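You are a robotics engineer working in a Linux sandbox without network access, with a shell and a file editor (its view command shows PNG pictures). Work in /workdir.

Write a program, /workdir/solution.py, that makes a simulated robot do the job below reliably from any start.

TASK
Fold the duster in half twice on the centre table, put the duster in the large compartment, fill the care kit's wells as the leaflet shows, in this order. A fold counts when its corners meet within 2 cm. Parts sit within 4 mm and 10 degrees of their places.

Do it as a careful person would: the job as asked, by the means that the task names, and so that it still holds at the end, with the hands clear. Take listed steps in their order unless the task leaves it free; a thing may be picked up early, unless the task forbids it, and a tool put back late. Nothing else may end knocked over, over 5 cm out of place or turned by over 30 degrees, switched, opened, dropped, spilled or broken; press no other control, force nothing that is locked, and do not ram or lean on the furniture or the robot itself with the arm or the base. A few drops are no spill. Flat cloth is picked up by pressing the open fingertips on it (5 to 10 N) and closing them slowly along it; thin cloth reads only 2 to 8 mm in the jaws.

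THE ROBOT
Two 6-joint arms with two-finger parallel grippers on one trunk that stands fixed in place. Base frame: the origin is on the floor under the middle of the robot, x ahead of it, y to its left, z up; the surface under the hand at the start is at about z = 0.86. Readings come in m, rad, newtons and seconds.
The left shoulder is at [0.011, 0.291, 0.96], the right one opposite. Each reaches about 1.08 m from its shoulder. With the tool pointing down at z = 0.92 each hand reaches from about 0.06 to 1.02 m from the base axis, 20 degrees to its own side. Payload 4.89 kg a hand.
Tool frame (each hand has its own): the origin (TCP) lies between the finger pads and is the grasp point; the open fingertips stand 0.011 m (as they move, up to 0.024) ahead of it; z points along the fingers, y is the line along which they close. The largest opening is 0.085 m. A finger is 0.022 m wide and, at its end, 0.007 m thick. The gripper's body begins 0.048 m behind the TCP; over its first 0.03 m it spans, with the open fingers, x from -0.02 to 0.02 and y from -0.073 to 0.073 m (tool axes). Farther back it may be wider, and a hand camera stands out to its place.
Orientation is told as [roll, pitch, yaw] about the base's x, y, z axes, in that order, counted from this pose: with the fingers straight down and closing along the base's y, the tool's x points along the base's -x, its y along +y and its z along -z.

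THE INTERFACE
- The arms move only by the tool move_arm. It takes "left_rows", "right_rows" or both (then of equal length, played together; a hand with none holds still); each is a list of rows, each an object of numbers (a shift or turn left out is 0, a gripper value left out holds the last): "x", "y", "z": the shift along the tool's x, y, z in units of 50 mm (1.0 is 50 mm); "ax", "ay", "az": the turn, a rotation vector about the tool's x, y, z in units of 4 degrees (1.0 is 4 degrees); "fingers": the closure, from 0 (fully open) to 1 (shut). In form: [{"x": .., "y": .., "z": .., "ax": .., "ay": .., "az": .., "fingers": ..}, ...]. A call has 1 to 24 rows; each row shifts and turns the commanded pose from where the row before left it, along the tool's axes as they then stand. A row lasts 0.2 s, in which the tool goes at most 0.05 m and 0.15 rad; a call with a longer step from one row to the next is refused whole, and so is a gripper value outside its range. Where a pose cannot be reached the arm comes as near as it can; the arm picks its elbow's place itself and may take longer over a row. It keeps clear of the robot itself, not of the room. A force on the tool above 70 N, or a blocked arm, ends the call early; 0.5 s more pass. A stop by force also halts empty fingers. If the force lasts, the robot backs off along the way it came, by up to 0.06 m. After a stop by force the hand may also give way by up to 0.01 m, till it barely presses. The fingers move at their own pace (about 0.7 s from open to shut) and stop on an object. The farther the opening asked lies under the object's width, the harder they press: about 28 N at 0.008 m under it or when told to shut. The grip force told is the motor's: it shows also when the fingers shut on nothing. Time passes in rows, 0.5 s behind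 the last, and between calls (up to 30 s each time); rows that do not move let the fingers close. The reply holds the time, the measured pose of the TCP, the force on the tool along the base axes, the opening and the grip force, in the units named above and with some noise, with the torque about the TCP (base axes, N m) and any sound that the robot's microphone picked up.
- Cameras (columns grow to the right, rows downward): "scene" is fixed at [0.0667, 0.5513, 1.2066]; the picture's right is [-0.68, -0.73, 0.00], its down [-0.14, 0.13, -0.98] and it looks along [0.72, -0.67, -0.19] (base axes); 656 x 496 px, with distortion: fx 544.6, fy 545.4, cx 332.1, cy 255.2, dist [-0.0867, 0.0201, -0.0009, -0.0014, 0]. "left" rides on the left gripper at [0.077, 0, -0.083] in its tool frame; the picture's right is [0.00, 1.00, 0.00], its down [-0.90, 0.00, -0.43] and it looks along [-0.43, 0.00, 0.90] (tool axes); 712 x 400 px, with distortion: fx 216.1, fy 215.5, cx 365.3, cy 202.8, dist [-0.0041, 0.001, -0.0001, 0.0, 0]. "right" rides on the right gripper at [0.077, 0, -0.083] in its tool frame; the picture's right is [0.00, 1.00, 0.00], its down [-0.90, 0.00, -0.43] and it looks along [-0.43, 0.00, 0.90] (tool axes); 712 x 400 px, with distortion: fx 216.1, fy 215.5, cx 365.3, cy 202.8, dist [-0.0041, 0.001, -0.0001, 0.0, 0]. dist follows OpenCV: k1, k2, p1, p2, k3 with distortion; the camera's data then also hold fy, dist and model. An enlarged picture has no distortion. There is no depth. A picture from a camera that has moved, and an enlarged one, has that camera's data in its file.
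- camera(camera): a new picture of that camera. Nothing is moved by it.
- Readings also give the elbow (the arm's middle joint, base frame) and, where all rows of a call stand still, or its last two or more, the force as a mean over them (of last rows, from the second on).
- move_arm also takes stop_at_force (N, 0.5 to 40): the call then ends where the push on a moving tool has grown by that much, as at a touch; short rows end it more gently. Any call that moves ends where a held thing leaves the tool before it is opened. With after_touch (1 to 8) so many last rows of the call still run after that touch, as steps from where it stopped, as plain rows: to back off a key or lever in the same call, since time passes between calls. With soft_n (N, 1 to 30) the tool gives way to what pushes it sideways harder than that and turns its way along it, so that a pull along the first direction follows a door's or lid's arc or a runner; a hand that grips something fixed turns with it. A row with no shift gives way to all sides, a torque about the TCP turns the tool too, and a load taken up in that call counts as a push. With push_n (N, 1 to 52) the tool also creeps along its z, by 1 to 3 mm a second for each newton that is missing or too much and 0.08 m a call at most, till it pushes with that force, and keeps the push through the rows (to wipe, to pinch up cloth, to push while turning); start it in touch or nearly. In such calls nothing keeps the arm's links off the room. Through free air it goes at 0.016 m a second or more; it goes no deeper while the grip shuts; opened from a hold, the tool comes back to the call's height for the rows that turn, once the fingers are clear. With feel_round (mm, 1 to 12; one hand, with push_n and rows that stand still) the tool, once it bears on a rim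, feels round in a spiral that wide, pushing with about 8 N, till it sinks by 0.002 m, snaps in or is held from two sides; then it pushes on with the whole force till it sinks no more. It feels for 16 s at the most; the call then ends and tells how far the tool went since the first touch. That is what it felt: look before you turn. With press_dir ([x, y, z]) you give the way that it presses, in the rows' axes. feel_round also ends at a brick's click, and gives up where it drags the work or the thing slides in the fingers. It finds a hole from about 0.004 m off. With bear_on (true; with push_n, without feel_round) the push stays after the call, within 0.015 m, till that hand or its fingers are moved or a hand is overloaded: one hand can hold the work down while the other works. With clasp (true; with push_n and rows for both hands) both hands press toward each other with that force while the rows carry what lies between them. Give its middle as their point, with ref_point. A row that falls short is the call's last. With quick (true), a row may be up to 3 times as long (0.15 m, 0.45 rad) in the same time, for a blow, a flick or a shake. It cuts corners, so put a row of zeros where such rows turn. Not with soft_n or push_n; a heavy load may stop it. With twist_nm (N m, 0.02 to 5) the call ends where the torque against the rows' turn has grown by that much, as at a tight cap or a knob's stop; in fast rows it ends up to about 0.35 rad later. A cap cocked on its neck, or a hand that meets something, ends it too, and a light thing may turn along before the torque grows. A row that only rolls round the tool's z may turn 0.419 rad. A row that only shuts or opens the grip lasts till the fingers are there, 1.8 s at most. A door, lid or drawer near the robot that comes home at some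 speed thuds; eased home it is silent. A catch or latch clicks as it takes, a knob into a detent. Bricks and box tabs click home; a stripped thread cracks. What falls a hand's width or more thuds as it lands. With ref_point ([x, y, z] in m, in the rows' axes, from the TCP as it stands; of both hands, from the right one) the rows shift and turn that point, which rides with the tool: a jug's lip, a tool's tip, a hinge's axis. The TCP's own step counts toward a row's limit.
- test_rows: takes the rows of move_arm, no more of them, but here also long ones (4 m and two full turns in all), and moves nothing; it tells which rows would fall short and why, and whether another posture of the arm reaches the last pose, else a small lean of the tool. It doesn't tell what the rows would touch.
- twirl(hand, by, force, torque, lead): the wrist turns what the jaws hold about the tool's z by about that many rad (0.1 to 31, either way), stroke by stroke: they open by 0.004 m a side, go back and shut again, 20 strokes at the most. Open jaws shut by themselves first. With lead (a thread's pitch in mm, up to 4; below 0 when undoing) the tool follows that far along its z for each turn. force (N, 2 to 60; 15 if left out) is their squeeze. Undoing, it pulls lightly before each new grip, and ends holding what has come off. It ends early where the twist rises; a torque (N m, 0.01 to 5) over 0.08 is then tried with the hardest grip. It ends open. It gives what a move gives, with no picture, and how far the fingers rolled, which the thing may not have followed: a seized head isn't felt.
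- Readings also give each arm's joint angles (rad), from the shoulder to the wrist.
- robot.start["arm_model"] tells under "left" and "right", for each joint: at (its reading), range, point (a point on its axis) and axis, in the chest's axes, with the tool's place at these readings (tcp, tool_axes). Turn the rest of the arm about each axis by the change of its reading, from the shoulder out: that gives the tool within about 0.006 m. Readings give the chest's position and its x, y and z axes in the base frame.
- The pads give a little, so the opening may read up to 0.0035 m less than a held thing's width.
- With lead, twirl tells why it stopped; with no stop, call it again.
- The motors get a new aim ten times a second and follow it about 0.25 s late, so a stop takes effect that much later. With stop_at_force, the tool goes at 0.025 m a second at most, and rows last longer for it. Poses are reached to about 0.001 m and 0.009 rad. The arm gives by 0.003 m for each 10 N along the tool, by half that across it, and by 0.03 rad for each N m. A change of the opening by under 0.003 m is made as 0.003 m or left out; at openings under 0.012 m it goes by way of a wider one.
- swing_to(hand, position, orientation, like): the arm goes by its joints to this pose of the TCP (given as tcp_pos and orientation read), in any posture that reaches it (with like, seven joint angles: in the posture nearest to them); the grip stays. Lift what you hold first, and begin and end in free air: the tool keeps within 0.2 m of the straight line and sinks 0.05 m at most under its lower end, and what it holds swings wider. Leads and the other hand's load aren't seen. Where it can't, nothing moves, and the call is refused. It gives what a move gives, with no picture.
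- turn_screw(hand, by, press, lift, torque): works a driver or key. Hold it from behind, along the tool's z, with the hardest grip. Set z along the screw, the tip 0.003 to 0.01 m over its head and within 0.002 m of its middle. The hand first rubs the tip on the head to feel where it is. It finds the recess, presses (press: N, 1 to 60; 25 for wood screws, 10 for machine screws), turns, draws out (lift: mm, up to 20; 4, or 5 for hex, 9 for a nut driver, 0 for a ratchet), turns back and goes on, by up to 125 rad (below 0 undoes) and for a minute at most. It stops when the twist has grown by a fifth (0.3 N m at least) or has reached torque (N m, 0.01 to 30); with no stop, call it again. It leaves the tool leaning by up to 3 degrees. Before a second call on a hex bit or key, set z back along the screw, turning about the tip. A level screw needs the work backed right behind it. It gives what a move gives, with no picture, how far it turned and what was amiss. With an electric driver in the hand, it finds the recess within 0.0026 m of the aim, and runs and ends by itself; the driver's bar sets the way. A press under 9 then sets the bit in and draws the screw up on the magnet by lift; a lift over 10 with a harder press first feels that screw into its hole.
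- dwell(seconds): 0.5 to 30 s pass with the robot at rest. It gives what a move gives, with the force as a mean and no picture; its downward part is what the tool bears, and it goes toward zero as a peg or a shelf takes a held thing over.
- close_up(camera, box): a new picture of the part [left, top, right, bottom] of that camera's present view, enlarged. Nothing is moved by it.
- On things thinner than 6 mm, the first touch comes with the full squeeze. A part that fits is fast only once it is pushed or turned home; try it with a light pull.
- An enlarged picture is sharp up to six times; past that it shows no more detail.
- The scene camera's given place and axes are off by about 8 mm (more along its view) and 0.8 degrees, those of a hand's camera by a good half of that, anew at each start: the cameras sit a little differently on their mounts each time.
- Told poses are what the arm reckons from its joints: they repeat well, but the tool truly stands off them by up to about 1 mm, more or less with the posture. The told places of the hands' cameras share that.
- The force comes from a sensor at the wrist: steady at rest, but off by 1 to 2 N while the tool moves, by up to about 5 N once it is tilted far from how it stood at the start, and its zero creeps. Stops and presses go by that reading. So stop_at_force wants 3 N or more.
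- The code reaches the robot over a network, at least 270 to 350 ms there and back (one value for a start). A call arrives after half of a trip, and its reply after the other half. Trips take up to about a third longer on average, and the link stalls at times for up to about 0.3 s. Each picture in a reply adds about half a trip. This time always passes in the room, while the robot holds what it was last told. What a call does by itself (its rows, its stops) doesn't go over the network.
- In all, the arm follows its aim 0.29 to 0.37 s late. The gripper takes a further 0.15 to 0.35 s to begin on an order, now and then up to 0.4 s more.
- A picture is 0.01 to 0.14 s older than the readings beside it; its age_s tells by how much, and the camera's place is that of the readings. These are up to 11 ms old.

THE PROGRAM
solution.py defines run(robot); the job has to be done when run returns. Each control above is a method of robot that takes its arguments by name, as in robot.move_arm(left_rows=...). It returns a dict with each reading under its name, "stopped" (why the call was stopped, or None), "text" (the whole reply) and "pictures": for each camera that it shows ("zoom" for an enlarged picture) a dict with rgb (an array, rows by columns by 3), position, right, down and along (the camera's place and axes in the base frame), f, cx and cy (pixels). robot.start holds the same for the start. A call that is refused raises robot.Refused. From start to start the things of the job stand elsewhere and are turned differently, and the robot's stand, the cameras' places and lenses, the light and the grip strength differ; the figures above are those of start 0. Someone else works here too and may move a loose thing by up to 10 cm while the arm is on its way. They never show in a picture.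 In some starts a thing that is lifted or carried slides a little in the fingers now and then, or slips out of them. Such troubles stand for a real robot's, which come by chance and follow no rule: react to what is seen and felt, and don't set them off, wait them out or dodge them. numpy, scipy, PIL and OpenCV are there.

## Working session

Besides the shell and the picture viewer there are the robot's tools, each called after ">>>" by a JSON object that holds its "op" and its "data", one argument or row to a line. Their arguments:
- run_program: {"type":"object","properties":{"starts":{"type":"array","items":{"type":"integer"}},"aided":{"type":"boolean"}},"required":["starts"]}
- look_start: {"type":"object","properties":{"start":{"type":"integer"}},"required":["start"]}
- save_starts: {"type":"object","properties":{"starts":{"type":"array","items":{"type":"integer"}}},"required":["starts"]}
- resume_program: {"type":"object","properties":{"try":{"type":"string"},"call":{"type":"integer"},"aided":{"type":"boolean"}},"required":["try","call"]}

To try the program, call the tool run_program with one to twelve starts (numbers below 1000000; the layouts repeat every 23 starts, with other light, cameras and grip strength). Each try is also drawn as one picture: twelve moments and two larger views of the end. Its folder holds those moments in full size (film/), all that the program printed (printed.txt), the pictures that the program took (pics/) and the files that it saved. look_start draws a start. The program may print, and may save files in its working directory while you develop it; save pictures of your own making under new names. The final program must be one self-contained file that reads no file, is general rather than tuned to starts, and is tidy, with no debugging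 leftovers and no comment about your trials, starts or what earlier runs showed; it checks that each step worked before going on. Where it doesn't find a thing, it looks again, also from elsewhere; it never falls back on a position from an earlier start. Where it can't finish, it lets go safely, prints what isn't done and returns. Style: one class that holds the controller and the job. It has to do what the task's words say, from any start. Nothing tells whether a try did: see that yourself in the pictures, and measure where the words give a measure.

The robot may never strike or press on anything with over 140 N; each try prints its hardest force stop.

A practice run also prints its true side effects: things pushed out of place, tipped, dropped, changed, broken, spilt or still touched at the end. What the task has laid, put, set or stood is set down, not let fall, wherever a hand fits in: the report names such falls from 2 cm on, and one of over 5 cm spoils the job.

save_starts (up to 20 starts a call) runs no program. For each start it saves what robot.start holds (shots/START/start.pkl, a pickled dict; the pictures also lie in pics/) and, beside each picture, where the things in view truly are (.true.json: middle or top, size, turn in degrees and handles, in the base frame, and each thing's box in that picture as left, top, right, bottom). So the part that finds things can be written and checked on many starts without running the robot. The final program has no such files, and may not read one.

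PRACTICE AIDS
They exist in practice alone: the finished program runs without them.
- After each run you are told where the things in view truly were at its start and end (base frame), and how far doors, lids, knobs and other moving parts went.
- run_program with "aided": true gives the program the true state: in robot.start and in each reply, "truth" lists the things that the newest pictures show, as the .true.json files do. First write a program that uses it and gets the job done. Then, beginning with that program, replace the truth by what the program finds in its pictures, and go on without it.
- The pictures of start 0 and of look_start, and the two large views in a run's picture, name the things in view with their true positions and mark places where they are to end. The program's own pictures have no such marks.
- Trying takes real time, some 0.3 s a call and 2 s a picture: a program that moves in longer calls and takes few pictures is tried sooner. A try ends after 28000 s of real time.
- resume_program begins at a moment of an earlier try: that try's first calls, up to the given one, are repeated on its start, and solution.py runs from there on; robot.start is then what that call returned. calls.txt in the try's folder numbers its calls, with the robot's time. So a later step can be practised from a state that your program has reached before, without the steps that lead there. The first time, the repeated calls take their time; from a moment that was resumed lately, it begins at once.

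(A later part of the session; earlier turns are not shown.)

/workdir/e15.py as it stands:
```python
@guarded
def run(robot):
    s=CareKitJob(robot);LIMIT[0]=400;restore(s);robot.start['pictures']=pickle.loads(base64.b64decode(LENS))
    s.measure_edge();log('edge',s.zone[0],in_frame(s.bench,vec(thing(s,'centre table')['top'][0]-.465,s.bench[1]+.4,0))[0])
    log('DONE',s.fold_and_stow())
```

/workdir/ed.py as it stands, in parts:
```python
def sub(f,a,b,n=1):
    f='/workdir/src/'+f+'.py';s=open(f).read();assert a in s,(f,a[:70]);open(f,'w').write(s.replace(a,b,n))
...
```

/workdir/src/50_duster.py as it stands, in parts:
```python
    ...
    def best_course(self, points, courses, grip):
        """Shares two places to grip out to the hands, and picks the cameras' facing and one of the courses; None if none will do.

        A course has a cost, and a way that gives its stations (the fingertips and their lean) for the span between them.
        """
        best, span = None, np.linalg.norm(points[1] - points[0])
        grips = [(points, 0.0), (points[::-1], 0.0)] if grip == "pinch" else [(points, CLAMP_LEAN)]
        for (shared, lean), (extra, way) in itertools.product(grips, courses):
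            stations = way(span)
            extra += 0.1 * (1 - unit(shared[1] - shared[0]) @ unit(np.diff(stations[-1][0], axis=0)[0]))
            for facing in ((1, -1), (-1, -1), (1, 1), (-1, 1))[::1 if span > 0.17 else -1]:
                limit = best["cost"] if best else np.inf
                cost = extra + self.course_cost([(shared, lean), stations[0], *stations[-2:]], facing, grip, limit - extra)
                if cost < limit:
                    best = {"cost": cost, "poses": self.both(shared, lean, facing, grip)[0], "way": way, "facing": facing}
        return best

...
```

```bash
cd /workdir && cat src/30_camera.py
```

```text
    # ---- cameras ----

    def view_of(self, hand, picture):
        told = np.column_stack([picture["right"], picture["down"], picture["along"]])
        view = {"hand": hand, "rgb": picture["rgb"], "told": (vec(*picture["position"]), told),
                "focal": vec(picture["f"], picture.get("fy", picture["f"])), "centre": vec(picture["cx"], picture["cy"]),
                "dist": picture.get("dist", np.zeros(5)), "tool": self.pose(hand), "opening": self.width(hand)}
        return self.developed(view)

    @staticmethod
    def mounted(view, mount):
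        """A view whose told camera pose is corrected by a shift and a turn in the camera's own axes."""
        position, axes = view["told"]
        return {**view, "position": position + axes @ mount[:3], "axes": axes @ turn(mount[3:])}

    def developed(self, view):
        """Adds the corrected pose, balanced colours and the mask of what the fingers leave free."""
        view = self.mounted(view, self.mount[view["hand"]])
        white = self.white[view["hand"]]
        colours = cv2.GaussianBlur((view["rgb"] / (170.0 if white is None else white)).astype(np.float32), (0, 0), 0.8)
        hsv = cv2.cvtColor(colours, cv2.COLOR_RGB2HSV)
        hsv[..., 0] = (hsv[..., 0] + 30) % 360 - 30
        free = np.ones(colours.shape[:2], np.float32)
        point, axes = view["tool"]
        tips, links = self.finger_balls(view["opening"]), self.hand_balls(view["opening"])[:16]
        for balls, side in itertools.product((tips, links), (-1, 1)):
            cloud = (balls[:, None, :3] + (balls[:, None, 3:] + 0.0015) * CORNERS)[side * balls[:, 1] > 0].reshape(-1, 3)
            self.blank(free, view, point + cloud @ axes.T)
        return {**view, "colours": colours, "tones": np.log(colours + 0.25), "hsv": hsv, "free": free, "likeness": {}}

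    @staticmethod
    def blank(mask, view, cloud):
        cv2.fillConvexPoly(mask, cv2.convexHull(np.clip(project(view, cloud), -5000, 5000).astype(np.int32)), 0)

    def picture(self, hand):
        return self.view_of(hand, self.call("camera", camera=hand)["pictures"][hand])

    def close_up(self, hand, points):
        """An enlarged view of the space that the given points span."""
        lens = self.robot.start["pictures"][hand]
        point, axes = self.pose(hand)
        now = self.mounted({"told": (point + axes @ CAMERA_MOUNT, axes @ CAMERA_AXES), "focal": lens["f"],
                            "centre": vec(lens["cx"], lens["cy"]), "dist": np.zeros(5)}, self.mount[hand])
        pixels = project(now, np.reshape(points, (-1, 3)))
        size = vec(*lens["rgb"].shape[1::-1])
        half = np.minimum(np.maximum(np.ptp(pixels, axis=0) / 2, size / 12), size / 2)
        middle = np.clip((pixels.min(0) + pixels.max(0)) / 2, half, size - half)
        box = [int(round(edge)) for edge in (*(middle - half), *(middle + half))]
        return self.view_of(hand, self.call("close_up", camera=hand, box=box)["pictures"]["zoom"])

    def viewpoint(self, hand, target, distance, axes=TOOL_DOWN, alone=False):
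        """A free pose, leant as little as can be from the given axes, that has the target in clear sight."""
        leant, _ = self.leanings(axes)
        for further in (0.0, 0.04, 0.08, 0.14):
            points = target - leant @ ((distance + further) * CLEAR_SIGHT + CAMERA_MOUNT)
            good = self.reachable(hand, points, leant, STRETCH - 0.005)
            good &= self.clearance(hand, points, leant, FULL_OPENING) > 0.02
            good &= alone | (self.apart_from_other(hand, points, leant) > 0.02)
            if good.any():
                return points[np.argmax(good)], leant[np.argmax(good)]
        raise Trouble("no place to look from")

    def look(self, hand, target, distance, extent, axes=TOOL_DOWN):
        """Brings a camera to bear on a box (half sizes: extent) around the target and returns the view."""
        self.travel({hand: self.viewpoint(hand, target, distance, axes)}, FULL_OPENING if self.load[hand] is None else None)
        self.call("dwell", seconds=0.5)
        return self.close_up(hand, target + extent * CORNERS)

    # ---- finding the case ----

    def well(self, name):
        return placed(self.case, vec(*PARTS[name]["well"], CASE_FLOOR))

    def plate_middle(self):
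        return placed(self.case, vec(0, (PLATE_AREA[2] + PLATE_AREA[3]) / 2, PLATE))

    def spot_case(self, view):
        """How well the case's dark rim and free wells can be matched in a wide view, and its place and turn there."""
        step, area, half = 0.002, (0.35, 1.3, -0.9, 0.5), 0.23
        pixels = project(view, grid(area, step, RIM - 0.003))
        plan, shown = sample(view["tones"][..., 1], pixels), sample(view["free"], pixels) > 0.99
        plan[~shown] = plan[shown].mean()
        cells = grid((-half, half + step / 2, -half, half + step / 2), step, 0)
        best = -1.0, None
        for angle in np.radians(np.arange(-42, 43, 3)):
            local = cells @ turn(angle * UP)
            dark = inside(local, CASE_AREA) & ~inside(local, PLATE_AREA)
            used = inside(local, CASE_AREA, 0.012) & ~inside(local, COMPARTMENT_AREA)
            for name, part in PARTS.items():
                well = np.linalg.norm(local[..., :2] - part["well"], axis=-1) < part["shape"][0][0] + WELL_PLAY
                dark, used = dark | well, used & ~(well & (name in self.seated))
            pattern = ((dark[used].mean() - dark) * used).astype(np.float32)
            weight = (used / used.sum()).astype(np.float32)
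            spread = cv2.matchTemplate(plan ** 2, weight, cv2.TM_CCORR) - cv2.matchTemplate(plan, weight, cv2.TM_CCORR) ** 2
            fit = cv2.matchTemplate(plan, pattern, cv2.TM_CCORR) / (used.sum() * pattern[used].std() * np.sqrt(spread + 0.003))
            row, column = np.unravel_index(np.argmax(fit), fit.shape)
            if fit[row, column] > best[0]:
                best = fit[row, column], vec(area[0] + half + row * step, area[2] + half + column * step, angle)
        return best

    def plate_edges(self, eye):
        """Points on the free wells' rims and the plate's border as seen from an eye, the ways onto the plate, and weights."""
        ring = np.array([heading(angle) for angle in np.arange(32) * np.pi / 16])
        pieces = [(vec(*part["well"], PLATE) + (part["shape"][0][0] + WELL_PLAY) * ring, ring, np.ones(len(ring)))
                  for name, part in PARTS.items() if name not in self.seated]
        near, far, right, left = PLATE_AREA
        corners = np.array([(near, right, PLATE), (far, right, PLATE), (far, left, PLATE), (near, left, PLATE)])
        for start, end in zip(corners, np.roll(corners, -1, 0)):
            inward = np.cross(UP, unit(end - start))
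            line = np.linspace(start, end, 22)[1:-1] + (RIM - PLATE) * UP * ((eye - start) @ inward < 0)
            pieces.append((line, np.tile(inward, (len(line), 1)), np.full(len(line), 0.25)))
        return [np.concatenate(column) for column in zip(*pieces)]

    def fit_case(self, views, case, mount=None, reaches=(0.005, 0.002, 0.001), play=0.1):
        """Fits the case, and a camera's mount if one is given, to the plate's edges; also tells the share that fits."""
        guess = np.concatenate([case, [] if mount is None else mount])
        doubt = vec(play, play, 6 * play, *[0.015] * 3, *[0.025] * 3)[:len(guess)]

        def shown(view, values, points):
            return project(view if mount is None else self.mounted(view, values[3:]), placed(values, points))

        def misses(values):
            return np.concatenate([weights * np.sum((shown(view, values, points) - edges) * normals, -1)
                                   for view, points, edges, normals, weights in seen] + [(values - guess) / doubt])

        values, masks = guess, [self.unhidden(view) for view in views]
        for reach in reaches:
            seen, count = [], 0
            for view, mask in zip(views, masks):
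                points, inward, weights = self.plate_edges(in_frame(values, view["position"]))
                pixels = shown(view, values, points)
                normals = unit(shown(view, values, points + 1e-4 * np.cross(inward, UP)) - pixels)[:, ::-1] * vec(-1, 1)
                normals *= np.sign(np.sum(normals * (shown(view, values, points + 1e-4 * inward) - pixels), -1))[:, None]
                span = max(2.0, reach * pixels_per_metre(view, placed(values, points.mean(0))))
                edges, steepness = nearest_edges(view["tones"][..., 1], pixels, normals, span)
                visible = sample(mask, pixels[None])[0] > 0.99
                good = visible & (steepness > 0.015)
                seen.append((view, points[good], edges[good], normals[good], weights[good]))
                count += visible.sum()
            values = least_squares(misses, values, loss="cauchy", f_scale=0.7, x_scale=0.001).x
        gaps = misses(values)[:-len(guess)] / np.concatenate([weights for *_, weights in seen])
        return values, np.sum(np.abs(gaps) < 2.0) / max(count, 16)

    def set_case(self, case):
        """Takes a new pose of the case, and of the parts that sit in it."""
        self.case = case
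        self.fixtures["case"] = [box_on(case, CASE_AREA, TABLE, RIM), box_on(case, PLATE_AREA, PLATE, 2.0),
                                 box_on(case, COMPARTMENT_AREA, CASE_FLOOR + self.lining, 2.0)]
        for name in self.seated:
            self.parts[name] = {"foot": self.well(name), "axis": UP, "mark": 1.0}

    def balance(self, view):
        """Takes the grey board's colour beside the case as that camera's white."""
        local = grid(widened(CASE_AREA, 0.045), 0.004, BOARD)
        pixels = project(view, placed(self.case, local[~inside(local, CASE_AREA, 0.015) & (local[..., 0] < 0)]))[None]
        self.white[view["hand"]] = np.median(sample(view["rgb"], pixels)[sample(view["free"], pixels) > 0.99], 0)

    def find_board(self, view):
        step = 0.002
        self.bench = self.case
        cells = grid(widened(CASE_AREA, 0.2), step, BOARD)
        grey = np.clip(2 - sample(view["hsv"][..., 1], project(view, placed(self.bench, cells))) / 0.07, -1, 1)
        grey[inside(cells, CASE_AREA, 0.02)] = 0
        cover = ndimage.uniform_filter(grey, np.round(BOARD_SIZE / step).astype(int), mode="constant", cval=-1)
        x, y, _ = cells.reshape(-1, 3)[np.argmax(cover + 2 * inside(cells, (0, 0, 0, 0), 0.06))] - step / 2
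        self.board = widened((x, x, y, y), *BOARD_SIZE / 2)
        self.fixtures["board"] = [box_on(self.bench, self.board, TABLE, BOARD)]

    def look_for_case(self):
        """Finds the case from high above and returns the view that shows it."""
        last = [] if self.case is None else [self.case + vec(-0.03, 0, 0)]
        for place in last + [(0.76, -0.2), (0.85, 0.0), (0.8, -0.45)]:
            wide = self.look("right", at_height(place, TABLE), 0.45, vec(0.25, 0.4 if last else 0.5, 0))
            fit, case = self.spot_case(wide)
            if fit > 0.45:
                self.set_case(self.fit_case([wide], case)[0])
                return wide
        raise Trouble("the care kit was not found")

    def find_case(self):
        """Finds the case and its board, and with its wells finds how the right hand's camera is mounted."""
        self.fixtures["unseen"] = [UNSEEN]
        wide = self.look_for_case()
        views = [self.look("right", self.plate_middle(), distance, vec(0.11, 0.07, 0),
                           turn(vec(roll, pitch, 0)) @ turn(yaw * UP) @ TOOL_DOWN)
                 for yaw, pitch, roll, distance in ((1.4, 0, 0.3, 0.25), (0.6, 0.35, -0.25, 0.33), (0, -0.35, 0, 0.23),
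                                                    (-1.4, 0, -0.3, 0.25), (0, 0.15, 0, 0.23))]
        values, fit = self.fit_case(views, self.case, np.zeros(6), (0.007, 0.003, 0.001, 0.001))
        if fit < 0.6:
            raise Trouble("the wells could not be measured")
        self.mount["right"] = values[3:]
        self.set_case(values[:3])
        self.balance(self.developed(wide))
        self.find_board(self.developed(wide))

    def support(self, points, margin=0.0):
        """The height of the surface under points."""
        local = in_frame(self.case, points)
        return np.select([inside(local, PLATE_AREA), inside(local, CASE_AREA),
                          inside(in_frame(self.bench, points), self.board, margin)],
                         [PLATE, CASE_FLOOR + self.lining, BOARD], TABLE)

    # ---- finding the parts ----

    @staticmethod
    def length(name):
        return PARTS[name]["shape"][-1][2]

    def middle(self, name):
        return self.parts[name]["foot"] + self.parts[name]["axis"] * self.length(name) / 2

    def unhidden(self, view, name=None):
        """The mask of the pixels that neither the fingers nor the parts (but for the named one) cover."""
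        mask = view["free"].copy()
        if self.grip:
            self.blank(mask, view, view["tool"][0] + self.load["right"][:-8, :3] @ view["tool"][1].T)
        distances = {other: np.linalg.norm(self.middle(other) - view["position"]) for other in self.parts}
        for other, part in self.parts.items():
            if other != name and part["mark"] > 0 and distances[other] < distances.get(name, 9) + 0.01:
                for radius, low, high, _ in PARTS[other]["shape"]:
                    low = PLATE - CASE_FLOOR if other in self.seated and low == 0 else low - 0.001
                    self.blank(mask, view, outline(view, part["foot"][None], part["axis"][None],
                                                   (radius + 0.001, low, high + 0.001))[0][0])
        return mask

    def outlines(self, name, view, foot, axis, count=8):
        """The colour and the outline of each of a part's cylinders; what is sunk into the plate has no share."""
        shape = PARTS[name]["shape"]
        for index, cylinder in enumerate(shape):
            points, pixels, normals, share = outline(view, foot, axis, cylinder, count, *shape[index + 1:])
            sunk = (points[..., 2] < PLATE - 0.002) & inside(in_frame(self.case, foot), PLATE_AREA)[:, None]
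            yield cylinder[3], points, pixels, normals, share * ~sunk

    def evidence(self, name, views, masks, foot, axis, gap):
        """For arrays of poses: how well the visible outline shows the part's colour against another, and how much is visible."""
        total = seen = 0.0
        for view, mask in zip(views, masks):
            span = (gap * pixels_per_metre(view, foot + axis * self.length(name) / 2))[:, None, None]
            for index, (colour, _, pixels, normals, share) in enumerate(self.outlines(name, view, foot, axis)):
                within, without = pixels - span * normals, pixels + span * normals
                step = np.linalg.norm(sample(view["tones"], within) - sample(view["tones"], without), axis=-1)
                share = (0.4 if index and colour == "black" else 1.0) * share * sample(mask, within)
                tint = sample(likeness(view, colour), within)
                total += np.sum(share * tint * np.minimum(step / COLOURS[colour][3], 1), -1)
                seen += share.sum(-1)
        return total / np.maximum(seen, min(0.3 + 0.3 * len(views), 1.2)), seen

    def fit_part(self, name, views, foot, axis, play, masks=None):
        """Moves a part's rough pose within its play (shifts, turns) till its outline lies on edges; marks it from 0 to 1.

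        Each picture may shift a little as well, as the arm's readings are not exact.
        """
        masks = masks or [self.unhidden(view, name) for view in views]
        half = self.length(name) / 2
        start = foot + half * axis
        scales = [pixels_per_metre(view, start) for view in views]
        values = np.zeros(5 + 2 * len(views))

        def posed(values):
            shifted = [{**view, "centre": view["centre"] + 0.0007 * scale * shift}
                       for view, scale, shift in zip(views, scales, values[5:].reshape(-1, 2))]
            return start + values[:3] @ play[0], turn(values[3:5] @ play[1]), shifted

        def gaps(values):
            centre, turned, shifted = posed(values)
            return np.concatenate([np.sum((project(shifted[index], centre + local @ turned.T) - edges) * normals, -1) / scales[index]
                                   for index, local, edges, normals in seen])

        for reach in (0.005, 0.003, 0.002, 0.001):
            centre, turned, shifted = posed(values)
            seen, columns = [], []
            for index, (view, mask, scale) in enumerate(zip(shifted, masks, scales)):
                for colour, (points,), (pixels,), (normals,), (share,) in self.outlines(
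                        name, view, (centre - half * turned @ axis)[None], (turned @ axis)[None], 16):
                    rough = 0.0007 * (colour == "bristle")
                    edges, steepness = nearest_edges(view["tones"], pixels, normals, max(1.5, (reach + rough) * scale),
                                                     likeness(view, colour), 0.0012 * scale)
                    tint = sample(likeness(view, colour), (edges - 0.0012 * scale * normals)[None])[0]
                    seen.append((index, (points - centre) @ turned, edges, normals))
                    columns.append([share * (sample(mask, pixels[None])[0] > 0.99), 0 * share + rough,
                                    np.minimum(steepness / (0.2 * COLOURS[colour][3]), 1) * (0.5 + 0.5 * tint)])
            shares, roughness, trusts = np.hstack(columns)
            for _ in range(3):
                now = gaps(values)
                slopes = np.stack([gaps(values + 1e-3 * step) - now for step in np.eye(len(values))], 1) / 1e-3
                weights = shares * trusts / (1 + (now / (0.3 * reach + roughness)) ** 2) / 0.0001 ** 2
                values = values - np.linalg.solve(slopes.T * weights @ slopes + np.eye(len(values)),
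                                                  slopes.T * weights @ now + values)
        centre, turned, shifted = posed(values)
        foot, axis = centre - half * turned @ axis, turned @ axis
        fitting = np.sum(shares * trusts * (np.abs(gaps(values)) < 0.0007 + roughness)) / max(shares.sum(), 0.6)
        shown, visible = self.evidence(name, shifted, masks, foot[None], axis[None], 0.0015)
        return {"foot": foot, "axis": axis, "mark": np.sqrt(shown[0] * fitting), "visible": visible[0]}

    def best_fits(self, name, views, masks, foot, axis, play, count):
        """Fits the most promising few of many rough poses."""
        marks = self.evidence(name, views, masks, foot, axis, 0.0025)[0]
        radius, _, body, _ = PARTS[name]["shape"][0]
        others = [other for other, part in self.parts.items() if other == name or part["mark"] == 0]
        for height in (0.3 * body, 0.7 * body):
            marks[self.distance(foot + height * axis, [*others, *self.fixtures]) < radius - 0.004] = 0
        for _ in range(count):
            best = np.argmax(marks)
            if marks[best] > 0.15:
                yield self.fit_part(name, views, foot[best], axis[best], play(axis[best]), masks)
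            marks[(np.linalg.norm(foot - foot[best], axis=1) < 0.012) & (axis @ axis[best] > 0.95)] = 0

    def search(self, name, views, places, askew):
        """The best pose of a part near any of the given places (standing, lying or, if asked, askew) and its close rivals."""
        radius, _, body, colour = PARTS[name]["shape"][0]
        half = self.length(name) / 2
        masks = [self.unhidden(view, name) for view in views]
        floor = places + (self.support(places) - places[:, 2])[:, None] * UP
        lures = []
        for view, mask in zip(views, masks):
            busy = np.linalg.norm(cv2.morphologyEx(view["tones"], cv2.MORPH_GRADIENT, np.ones((3, 3))), axis=-1)
            lure = (likeness(view, colour) * mask * (0.1 + np.minimum(2 * busy / COLOURS[colour][3], 1) ** 2)).astype(np.float32)
            size = radius * view["focal"][0] / max(view["position"][2] - PLATE, 0.1)
            lures.append(cv2.GaussianBlur(lure, (0, 0), size) - 0.7 * cv2.GaussianBlur(lure, (0, 0), 2.5 * size))

        def tilted(tilt, count, around=2 * np.pi):
            return [np.cos(tilt) * UP + np.sin(tilt) * heading(angle) for angle in np.arange(count) * around / count]

        ends = len(PARTS[name]["shape"])
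        postures = [([UP] + tilted(0.38, 4 if half < radius else 0), half, 700), (tilted(np.pi / 2, 10 * ends, np.pi * ends), radius, 700)]
        if askew:
            postures += [(tilted(tilt, 14), body / 2 * np.cos(tilt) + radius * np.sin(tilt) - 0.005, 300) for tilt in (0.4, 0.8, 1.2)]
        found = []
        for axes, rise, count in postures:
            middles = floor + rise * UP
            lure = np.max([sample(image, project(view, middles)[:, None])[:, 0] for view, image in zip(views, lures)], 0)
            middles = middles[np.argsort(-lure)[:count]]
            axis = np.repeat(axes, len(middles), 0)
            foot = np.tile(middles, (len(axes), 1)) - axis * (half if rise == half else body / 2)
            found += self.best_fits(name, views, masks, foot, axis, lambda rough: freedom(rough, 0.01 if askew else 0.003, 0.15),
                                    4 if count > 300 else 2)
        rivals = []
        for part in sorted(found, key=lambda part: -part["mark"]):
            apart = all(np.linalg.norm(part["foot"] - other["foot"] + half * (part["axis"] - other["axis"])) > 0.02 for other in rivals)
            if apart and part["mark"] > max([0.7 * SURE] + [other["mark"] - 0.15 for other in rivals]):
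                rivals.append(part)
        return rivals[:3]

    def top_first(self, name, views, part):
        """Turns a lying part's pose end for end if its seam, or else its place beside the board, says so."""
        foot, axis, length = part["foot"], part["axis"], self.length(name)
        if len(PARTS[name]["shape"]) > 1:
            return part
        vote = 10 * axis[2] if abs(axis[2]) > 0.5 else 0.02 * np.sign(axis @ (foot - at_height(self.bench, foot[2])))
        for view in views if PARTS[name]["seam"] and abs(axis[2]) <= 0.5 else ():
            near = unit(np.cross(axis, np.cross(view["position"] - foot, axis)))
            band = PARTS[name]["shape"][0][0] * turn(np.linspace(-0.9, 0.9, 15)[:, None] * axis) @ near
            for sign, height in ((1, SEAM * length), (-1, (1 - SEAM) * length)):
                pixels = project(view, foot + (height + np.arange(-0.0035, 0.0036, 0.00025))[:, None, None] * axis + band)
                if sample(view["free"], pixels).min() > 0.99:
                    tones = sample(view["tones"], pixels)
                    line = np.median(np.linalg.norm(2 * tones[5:-5] - tones[:-10] - tones[10:], axis=-1), 1)
                    vote += sign * line.max()
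        return part if vote > 0 else {**part, "foot": foot + length * axis, "axis": -axis}

    def levelled(self, name, views, part):
        """A fitted pose made exact if the part plainly stands or lies on a level surface, else None."""
        radius, _, body, _ = PARTS[name]["shape"][0]
        foot, axis = part["foot"], part["axis"]
        under = self.support(foot + np.outer([0.005, body - 0.005], axis))
        if axis[2] > np.cos(0.2):
            top = foot + axis * self.length(name)
            foot, axis = at_height(top, self.support(top, radius / 2)), UP
        elif abs(axis[2]) < 0.3 and under[0] == under[1]:
            foot, axis = at_height(foot, under[0] + radius), unit(at_height(axis, 0))
        else:
            return None
        level = self.fit_part(name, views, foot, axis, freedom(axis))
        in_case = inside(in_frame(self.case, foot), CASE_AREA, 0.01)
        return level if level["mark"] > part["mark"] - 0.15 and not in_case else None

    def inspect(self, name, guess):
        """Measures a part's doubtful pose from close by and from three sides."""
        half = self.length(name) / 2
        middle = guess["foot"] + half * guess["axis"]
        views = [self.look("right", middle, 0.23, half + 0.025, turn(lean) @ turn(yaw * UP) @ TOOL_DOWN)
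                 for yaw, lean in ((1.2, vec(0.3, 0, 0)), (0, vec(0, -0.3, 0)), (-1.2, vec(-0.3, 0, 0)))]
        places = at_height(middle, 0) + grid(widened((0, 0, 0, 0), 0.025), 0.002, 0).reshape(-1, 3)
        fits = [self.fit_part(name, views, guess["foot"], guess["axis"], freedom(guess["axis"], 0.02, 0.3)),
                *self.search(name, views, places, True)]
        part = self.top_first(name, views, max(fits, key=lambda part: part["mark"]))
        log("inspected", name, guess["mark"], part["mark"], self.err(name, part))
        return self.levelled(name, views, part) or part

    def sits(self, name, views):
        """Whether views show a part standing in its well."""
        part = self.fit_part(name, views, self.well(name), UP, freedom(UP, lean=0.15 if len(views) > 1 else 1e-4))
        log("sits", name, len(views), part["mark"], part["visible"], (part["foot"] - self.well(name)) * 1000, part["axis"][2])
        top = part["foot"] + self.length(name) * (part["axis"] - UP)
        return part["mark"] > (LIKELY if name in self.seated else SURE) and np.linalg.norm(top - self.well(name)) < 0.0045

    def check_case(self):
        """Finds the case anew and sees which parts sit in their wells; returns the views of the plate."""
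        self.look_for_case()
        views = [self.look("right", self.plate_middle() + 0.02 * UP, 0.28, vec(0.13, 0.1, 0.02), turn(vec(roll, 0.1, 0)) @ TOOL_DOWN)
                 for roll in (0.4, -0.4)]
        self.set_case(self.fit_case(views, self.case)[0])
        self.seated = {name for name in PARTS if self.sits(name, views)}
        self.set_case(self.case)
        return views

    def survey(self):
        """Looks for all parts: in front of the case first, then farther round for those that are missing."""
        self.fixtures["unseen"] = [UNSEEN]
        views, doubts = self.check_case() if self.parts else [], {}
        wanted = sorted(set(PARTS) - self.seated, key=lambda name: list(COLOURS).index(PARTS[name]["shape"][0][3]))
        for name in set(wanted) & set(self.parts):
            self.parts[name]["mark"] = 0.0
        near, _, right, left = self.board
        for x, ys in ((near + 0.05, (right + 0.03, (right + left) / 2, left)), (near + 0.2, (left, 0, right - 0.05)),
                      (near + 0.12, (right - 0.12, -0.1, 0.1, left + 0.15))):
            if not wanted:
                break
            views += [self.look("right", placed(self.bench, vec(x, y, PLATE)), 0.31, vec(0.12, 0.19, 0)) for y in ys]
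            places = placed(self.bench, grid((near - 0.06, x + 0.13, min(ys) - 0.18, max(ys) + 0.16), 0.004, 0).reshape(-1, 3))
            for name in list(wanted):
                rivals = self.search(name, views, places, len(views) > 5)
                log("search", name, len(views), vec(0, *[r["mark"] for r in rivals]), self.err(name, rivals[0]) if rivals else "")
                if rivals:
                    level = self.levelled(name, views, self.top_first(name, views, rivals[0]))
                    self.parts[name] = level or rivals[0]
                    doubts[name] = [] if level and len(rivals) == 1 else rivals
                    if rivals[0]["mark"] > (SURE if PARTS[name]["shape"][0][3] not in ("black", "white") else 0.55):
                        wanted.remove(name)
        for name, rivals in doubts.items():
            if rivals:
                self.parts[name] = max((self.inspect(name, rival) for rival in rivals), key=lambda part: part["mark"])
        del self.fixtures["unseen"]
```

```bash
cd /workdir && cat src/40_parts.py
```

```text
    # ---- handling the parts ----

    def grips(self, name):
        """Ways to hold a part, cheapest first: (cost, lean from its axis, its foot and its axis in the tool frame)."""
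        radius, _, body, _ = PARTS[name]["shape"][0]
        tip, length = tip_ahead(2 * radius), self.length(name)
        heights = np.arange(0.0005, length, 0.001)
        options = []
        for lean, height, beyond in itertools.product(np.radians([0, 10, 20, 30, 38, 45, 52, 64, 75, 90, 105]),
                                                      np.arange(0.01, body - 0.005, 0.004), (0.0, 0.005, 0.01)):
            for side in (1, -1) if lean else (1,):
                axis = vec(side * np.sin(lean), 0, -np.cos(lean))
                foot = vec(0, 0, tip - beyond) - height * axis
                x, _, z = (foot + heights[:, None] * axis).T
                held = heights[(np.abs(x) < 0.0105) & (z < tip) & (z > tip - 0.037) & (heights < body)]
                fouls = (np.abs(x) < 0.02 + radius) & (z - radius * np.sin(lean) < tip - np.where(heights < body, 0.04, 0.056))
                if len(held) >= 10 and not fouls.any() and (beyond == 0 or lean > 0.6):
                    cost = 0.06 * max(22 - len(held), 0) + 15 * abs(held.mean() - 0.45 * length)
                    options.append((cost + (2 * lean if lean < 0.6 else abs(lean - (0.8 if lean < 1 else 1.57))), lean, foot, axis))
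        return sorted(options, key=lambda option: option[0])

    @staticmethod
    def holds(grip, foot, axis, spins):
        """Tool poses, one for each spin about its axis, that hold a part at the given pose in the given grip."""
        first = unit(np.cross(UP if abs(axis[2]) < 0.95 else vec(1, 0, 0), axis))
        closing = turn(np.outer(spins, axis)) @ first
        world = tool_axes(np.broadcast_to(axis, closing.shape), closing)
        axes = world @ tool_axes(grip[3], vec(0, 1, 0)).T
        return foot - axes @ grip[2], axes

    def take_as_held(self, name, part):
        """Notes how a part at a pose lies in the right hand, and points round it, and under it, to keep clear of things."""
        point, axes = self.pose("right")
        foot, axis = (part["foot"] - point) @ axes * vec(1, 0, 1), unit(part["axis"] @ axes * vec(1, 0, 1))
        self.grip = 0.0, np.arccos(-axis[2]), foot, axis
        ring = turn(np.outer(np.arange(8) * np.pi / 4, axis)) @ vec(0, 1, 0)
        points = np.vstack([foot + height * axis + 1.08 * radius * ring for radius, low, high, _ in PARTS[name]["shape"]
                            for height in np.linspace(low, high, 3)])
        points = np.vstack([points, points[:8] - SAG * UP @ axes])
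        self.load["right"] = np.column_stack([points, np.zeros(len(points))])

    def held_pose(self):
        point, axes = self.pose("right")
        return {"foot": point + axes @ self.grip[2], "axis": axes @ self.grip[3], "mark": 1.0}

    def best_hold(self, name, grip, foot, axis, spare, at_well=False):
        """The cost and the spin of the best way to stand at a part's pose, with the fingers so much wider than it."""
        spins = np.arange(36) * np.pi / 18 if abs(axis[2]) > 0.2 else vec(0, np.pi)
        points, axes = self.holds(grip, foot, axis, spins)
        good = axes[:, 2, 2] < -0.57
        for rise in (0.0, 0.045):
            good &= self.reachable("right", points + rise * UP, axes, STRETCH + 0.004 * (rise > 0))
        if not good.any():
            return np.inf, 0.0
        spins, points, axes = spins[good], points[good], axes[good]
        opening = 2 * PARTS[name]["shape"][0][0] + spare
        floor = np.min([self.clearance("right", points, axes, size, list(self.parts), False) for size in (opening, opening - spare)], 0)
        around = np.min([self.clearance("right", points + rise * UP, axes, opening, [name, *self.fixtures], False)
                         for rise in (0.0, 0.02, 0.045)], 0)
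        cost = (3 * np.clip(1 - around / 0.008, 0, 1) + 0.3 * np.clip(1 - floor / 0.003, 0, 1) + 2 * np.abs(axes[:, 2, 1])
                + (0.5 if at_well else 0.2) * (1 + axes[:, 0, 0]) + 0.1 * np.abs(self.skeleton("right", points, axes)["roll"]))
        cost[(around < 0.001) | (floor < 0.0005)] = np.inf
        return cost.min(), spins[np.argmin(cost)]

    def free_spots(self, name, origin, lying):
        """Level places away from the duster's side where a part can be put down, the nearest and roomiest first."""
        near, far, right, left = self.board
        radius = self.length(name) / 2 if lying else PARTS[name]["shape"][0][0]
        local = grid((near + 0.012, far - 0.1, right - 0.14, left - 0.12), 0.012, 0).reshape(-1, 3)
        level = ~inside(local, self.board, radius + 0.02) | inside(local, self.board, -radius - 0.008) & (not lying)
        spots = placed(self.bench, local[level & (local[:, 0] > near + radius)])
        spots = spots[~inside(in_frame(self.case, spots), CASE_AREA, radius + 0.012)]
        spots[:, 2] = self.support(spots)
        room = np.minimum(self.distance(spots + 0.015 * UP, [name, *self.fixtures]) - radius, 0.05)
        cost = np.linalg.norm(spots - origin, axis=1) - 12 * room
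        chosen = []
        for index in np.argsort(cost):
            if room[index] > 0.02 and all(np.linalg.norm(spots[index] - other) > 0.05 for other in chosen):
                chosen.append(spots[index])
        return chosen[:5]

    def plan_move(self, name, to_well):
        """How to take a part nearer to its well: straight in, else stood up, else laid with its top toward the robot."""
        radius = PARTS[name]["shape"][0][0]
        part = self.held_pose() if self.grip else self.parts[name]
        toward = -heading(self.bench[2])
        beds = [spot + radius * UP - toward * self.length(name) / 2 for spot in self.free_spots(name, part["foot"], True)]
        for at_well, least, most, feet, axis in ((True, 0.0, 0.6, [self.well(name)] if to_well else [], UP),
                                                 (False, 0.0, 1.0, self.free_spots(name, part["foot"], False), UP),
                                                 (False, 0.6, 2.5, beds, toward)):
            best = {"cost": np.inf}
            for grip in [self.grip] if self.grip else self.grips(name):
                if feet and grip[0] < best["cost"] and least <= grip[1] < most:
                    taking, spin = (0.0, 0.0) if self.grip else self.best_hold(name, grip, part["foot"], part["axis"], TAKING_ROOM)
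                    for rank, foot in enumerate(feet if grip[0] + taking < best["cost"] else ()):
                        putting, end_spin = self.best_hold(name, grip, foot, axis, LEAVING_ROOM, at_well)
                        cost = grip[0] + taking + putting + 0.2 * rank
                        if cost < best["cost"]:
                            best = {"cost": cost, "grip": grip, "spin": spin, "at_well": at_well,
                                    "foot": foot, "axis": axis, "end_spin": end_spin}
            if best["cost"] < np.inf:
                return best
        raise Trouble("no way to move the " + name)

    def hold_pose(self, grip, part, spin):
        points, axes = self.holds(grip, part["foot"], part["axis"], [spin])
        return points[0], axes[0]

    def hover(self, pose, opening):
        """The lowest pose straight above the given one that is well clear of everything."""
        points = pose[0] + np.outer(np.arange(0.015, 0.16, 0.005), UP)
        axes = np.broadcast_to(pose[1], (len(points), 3, 3))
        free = self.clearance("right", points, axes, opening) > 0.013
        if self.load["right"] is None:
            free &= self.clearance("right", points, axes, 0.01) > 0.013
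        return self.within_reach("right", points[min(len(free) - np.argmin(free[::-1]), len(free) - 1) if not free.all() else 0], pose[1])

    def seen_again(self, name, view):
        """A resting part's pose fitted anew in one view."""
        return self.fit_part(name, [view], self.parts[name]["foot"], self.parts[name]["axis"], freedom(self.parts[name]["axis"]))

    def all_in_place(self, view, target):
        """Whether the loose parts round the target are still where they were last seen, as far as a view shows."""
        for name, known in self.parts.items():
            if name not in self.seated | {target} and known["mark"] > 0 and np.linalg.norm(self.middle(name) - self.middle(target)) < 0.16:
                part = self.seen_again(name, view)
                if part["visible"] > 0.7 and part["mark"] < 0.8 * LIKELY:
                    log("moved?", name, part["mark"], part["visible"], self.err(name, known))
                    return False
        return True

    def approach(self, name, to_well):
        """Brings the hand over a part, confirms by sight where it is, and returns the plan for moving it."""
        doubted = None
        for _ in range(4):
            if self.parts.get(name, {"mark": 0})["mark"] == 0:
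                self.survey()
                if name in self.seated:
                    return None
                if self.parts.get(name, {"mark": 0})["mark"] == 0:
                    raise Trouble("the " + name + " was not found")
            plan, before = self.plan_move(name, to_well), self.parts[name]
            self.travel({"right": self.hover(self.hold_pose(plan["grip"], before, plan["spin"]), FULL_OPENING)}, FULL_OPENING)
            undisturbed = doubted is not None or self.all_in_place(self.picture("right"), name)
            part = self.seen_again(name, self.close_up("right", self.middle(name) + (self.length(name) / 2 + 0.015) * CORNERS))
            moved = np.linalg.norm(part["foot"] - before["foot"])
            log("approach", name, plan["at_well"], plan["cost"], "lean", plan["grip"][1], undisturbed, part["mark"], moved, self.err(name, part))
            if undisturbed and part["mark"] > (LIKELY if moved < 0.004 else SURE):
                self.parts[name] = part
                if moved < 0.004:
                    return plan
            elif doubted is not None and np.linalg.norm(doubted - before["foot"]) < 0.005:
                return plan
            else:
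                doubted, before["mark"] = before["foot"], 0.0
        raise Trouble("the " + name + " could not be seen clearly")

    def gripping(self, name):
        return abs(self.width("right") - 2 * PARTS[name]["shape"][0][0] + 0.001) < 0.0045

    def steer(self, offset, goal):
        """Shifts the right hand sideways till the readings put a point of the tool frame over the goal."""
        for _ in range(3):
            point, axes = self.pose("right")
            miss = at_height(goal - point - axes @ offset, 0)
            if np.linalg.norm(miss) < 0.0003:
                break
            self.shift(["right"], miss)

    def take(self, name, plan):
        point, axes = self.hold_pose(plan["grip"], self.parts[name], plan["spin"])
        width = 2 * PARTS[name]["shape"][0][0]
        self.move([{"right": (self.hover((point, axes), width + TAKING_ROOM)[0], axes)}], opening=width + TAKING_ROOM)
        stop = self.move([{"right": (point, axes)}], 0.006, stop_at_force=6)
        if stop and np.linalg.norm(self.pose("right")[0] - point) > 0.004:
            raise Trouble("the fingers met something above the " + name)
        self.steer(plan["grip"][2], self.parts[name]["foot"])
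        self.stay(["right"], 3, np.linspace(width + 0.006, width - 0.01, 3))
        self.call("dwell", seconds=0.5)
        if not self.gripping(name):
            raise Trouble("the " + name + " is not in the fingers: %.4f" % self.width("right"))
        self.take_as_held(name, self.parts.pop(name))

    def skimming(self, ways):
        """Row poses through waypoints, each as low as is clear of things, and how far the held part is over the ground."""
        points, axes = self.trace([{"right": pose} for pose in ways], CARRY_STEP, 0.09)["right"]
        points, axes = np.vstack([self.aim["right"][0], points]), np.concatenate([[self.aim["right"][1]], axes])
        points[:, 2] = 0
        centres, radii = self.balls("right", points, axes, self.width("right"))
        rungs = np.arange(1.09, 0.875, -0.005)
        free = np.array([(self.distance(centres + rung * UP) - radii).min(-1) > 0.007 for rung in rungs])
        lowest = rungs[np.maximum(np.argmin(free, 0) - 1, 0)]
        rows = np.arange(len(points))
        points[:, 2] = np.max(lowest - 0.01 * np.maximum(np.abs(rows[:, None] - rows) - 1, 0), 1)
        bottom = points[:, 2] + (axes[:, 2] @ self.load["right"][:, :3].T).min(1)
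        return points, axes, bottom - self.support(points)

    def carry(self, name, goal):
        """Takes the held part to a pose gently and low, and as far as can be over the case, whose walls would stop a roll."""
        middle = self.grip[2] + self.grip[3] * self.length(name) / 2
        near, far, right, left = widened(CASE_AREA, -0.045)

        def over_case(pose, aside):
            local = np.clip(in_frame(self.case, pose[0] + pose[1] @ middle) + vec(0, aside, 0), (near, right, 0), (far, left, 2))
            return placed(self.case, local) - pose[1] @ middle, pose[1]

        best = np.inf, None
        for ways in [[over_case(self.aim["right"], aside), over_case(goal, 0), goal] for aside in (0, -0.07, 0.07)] + [[goal]]:
            points, axes, fall = self.skimming(ways)
            exposed = ~inside(in_frame(self.case, points + axes @ middle), CASE_AREA, -0.015)
            turning = np.linalg.norm(np.gradient(axes @ self.grip[3], axis=0), axis=1) > 0.02
            risk = np.sum((fall + 0.02) * (1 + exposed * (2 + 3 * turning)))
            if risk < best[0] and self.reachable("right", points, axes, STRETCH + 0.008).all():
                best = risk, (points, axes)
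        if best[1] is None:
            return self.travel({"right": goal}, step=CARRY_STEP)
        stop = (self.move([{"right": (best[1][0][0], best[1][1][0])}], CARRY_STEP) or self.play({"right": best[1]})
                or self.move([{"right": goal}], CARRY_STEP))
        if stop:
            raise Trouble("the arm was stopped: " + stop)

    def track_case(self, view):
        """Measures the case anew from close by, so that the arm's own small errors drop out; tells whether it could."""
        case, fit = self.fit_case([view], self.case, reaches=(0.004, 0.002, 0.001), play=0.004)
        log("sight", fit, (placed(case, vec(0, -0.1, 0)) - placed(self.case, vec(0, -0.1, 0)))[:2] * 1000)
        if fit > 0.45:
            self.set_case(case)
        return fit > 0.45

    def lower(self, goal):
        """Lowers the held part till it touches; returns how far above its goal its foot should then be."""
        down = self.held_pose()["foot"][2] - goal[2] + 0.008
        self.shift(["right"], -down * UP, step=0.004, stop_at_force=4)
        log("lower", (self.held_pose()["foot"] - goal) * 1000, vec(*self.state["right_contact_force"]))
        return self.held_pose()["foot"][2] - goal[2]

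    def set_down(self, plan):
        """Brings the held part down on its goal, feeling for the well if it meets the rim; returns how far it stays short."""
        goal = plan["foot"]
        point, axes = self.hold_pose(self.grip, plan, plan["end_spin"])
        self.move([{"right": (at_height(point, self.aim["right"][0][2]), axes)}], CARRY_STEP)
        over = goal[2] + (0.023 if plan["at_well"] else 0.01)
        if self.shift(["right"], min(over - self.held_pose()["foot"][2], 0) * UP, step=0.005, stop_at_force=4):
            return self.held_pose()["foot"][2] - goal[2]
        self.steer(self.grip[2], goal)
        short = self.lower(goal)
        if plan["at_well"] and 0.008 < short < PLATE - CASE_FLOOR + 0.006:
            self.stay(["right"], 3, push_n=5, feel_round=4, press_dir=(-UP @ self.aim["right"][1]).tolist())
            log("feel", (self.held_pose()["foot"] - goal) * 1000)
            if self.held_pose()["foot"][2] < goal[2] + short - 0.0015:
                short = self.lower(goal)
        return short

    def put(self, name, plan):
        """Carries the held part to its goal. One that has slid in the fingers is stood on a free spot, to be taken anew."""
        sighted = True
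        for _ in range(3):
            self.carry(name, self.hover(self.hold_pose(self.grip, plan, plan["end_spin"]), self.width("right")))
            if self.gripping(name) and plan["at_well"]:
                sighted = self.track_case(self.close_up("right", plan["foot"] + vec(-0.01, 0, 0.015) + vec(0.06, 0.08, 0) * CORNERS))
                plan["foot"] = self.well(name)
                log("inhand", name, self.err(name, self.held_pose()))
            short = self.set_down(plan) if self.gripping(name) and (sighted or not plan["at_well"]) else np.inf
            if not self.gripping(name):
                break
            if short < (0.008 if plan["at_well"] else 0.04):
                self.let_go(name, {"foot": plan["foot"], "axis": plan["axis"], "mark": float(sighted)})
                return plan["at_well"]
            if short < np.inf:
                held = self.held_pose()
                self.take_as_held(name, {**held, "foot": at_height(held["foot"], min(held["foot"][2], PLATE))})
                self.shift(["right"], 0.02 * UP, step=0.01)
            log("REGRIP", name, short)
            plan = self.plan_move(name, False)
        raise Trouble("the " + name + " could not be put down")

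    def let_go(self, name, part):
        opening = 2 * PARTS[name]["shape"][0][0] + LEAVING_ROOM
        self.stay(["right"], 4, np.minimum(opening, np.linspace(opening - 0.006, opening + 0.003, 4)))
        self.grip = self.load["right"] = None
        self.parts[name] = part
        point, axes = self.aim["right"]
        self.move([{"right": (point + 0.015 * UP, axes)}, {"right": self.hover((point, axes), FULL_OPENING)}], 0.012)

    def check_seat(self, name):
        """Looks whether the part just let go stands in its well."""
        self.stay(["right"], 3, FULL_OPENING)
        view = self.close_up("right", self.middle(name) + vec(0.06, 0.08, 0.04) * CORNERS)
        self.seated.add(name)
        self.track_case(view)
        if not self.sits(name, [view]):
            self.survey()

    def recover(self, name):
        """After a trouble: puts down what is still held, draws the hand back and looks at everything anew."""
        self.fixtures.pop("unseen", None)
        if self.grip and self.gripping(name):
            self.shift(["right"], (TABLE - 0.02 - self.held_pose()["foot"][2]) * UP, step=0.005, stop_at_force=4)
        self.grip = self.load["right"] = None
        self.stay(["right"], 3, min(max(self.width("right"), 2 * PARTS[name]["shape"][0][0] + LEAVING_ROOM), FULL_OPENING))
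        point, axes = self.aim["right"]
        self.move([{"right": self.within_reach("right", at_height(point, max(point[2], 1.02)), axes)}], 0.02)
        self.survey()

    def move_part(self, name, to_well):
        """One move of a part toward its well; tells whether it went as planned."""
        try:
            plan = self.approach(name, to_well)
            if plan:
                self.take(name, plan)
                if self.put(name, plan):
                    self.check_seat(name)
            return True
        except Trouble as trouble:
            log("TROUBLE", trouble)
            self.recover(name)
            return False

    def fill_wells(self):
        """Seats the parts in the leaflet's order, and goes over them again as long as a last look finds one amiss."""
        patience = dict.fromkeys(PARTS, 10)
        for _ in range(3):
            for name in PARTS:
                while name not in self.seated and patience[name] > 0:
                    patience[name] -= 1 if self.move_part(name, True) else 3
            self.survey()
            if all(name in self.seated or patience[name] <= 0 for name in PARTS):
                break
```

```bash
cd /workdir && cat ed.py && cat > tmp/a.py <<'E'
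from ed import *
sub('src/50_duster.py','[(shared, lean), stations[0], *stations[-2:]]','[(shared, lean), *stations]')
E
PYTHONPATH=.:$PYTHONPATH python3 tmp/a.py && ./mk.sh e15.py && ALL=1 python3 t8.py 0 11 14 19 7 4 10 2 13
```

```text
def sub(f,a,b,n=1):
    f='/workdir/src/'+f+'.py';s=open(f).read();assert a in s,(f,a[:70]);open(f,'w').write(s.replace(a,b,n))
def method(f,name,new):
    """replace a whole method"""
    import re
    f='/workdir/src/'+f+'.py';s=open(f).read();m=re.search(r'(    @staticmethod\n)?    def '+name+r'\(.*?(?=\n    (def |@static|# ----)|\Z)',s,re.S);assert m,name
    open(f,'w').write(s[:m.start()]+new.strip('\n')+'\n'+s[m.end():] if new.strip() else s[:m.start()]+s[m.end()+1:])Traceback (most recent call last):
  File "/workdir/tmp/a.py", line 2, in <module>
    sub('src/50_duster.py','[(shared, lean), stations[0], *stations[-2:]]','[(shared, lean), *stations]')
    ~~~^^^^^^^^^^^^^^^^^^^^^^^^^^^^^^^^^^^^^^^^^^^^^^^^^^^^^^^^^^^^^^^^^^^^^^^^^^^^^^^^^^^^^^^^^^^^^^^^^^
  File "/workdir/ed.py", line 2, in sub
    f='/workdir/src/'+f+'.py';s=open(f).read();assert a in s,(f,a[:70]);open(f,'w').write(s.replace(a,b,n))
                                ~~~~^^^
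FileNotFoundError: [Errno 2] No such file or directory: '/workdir/src/src/50_duster.py.py'
```

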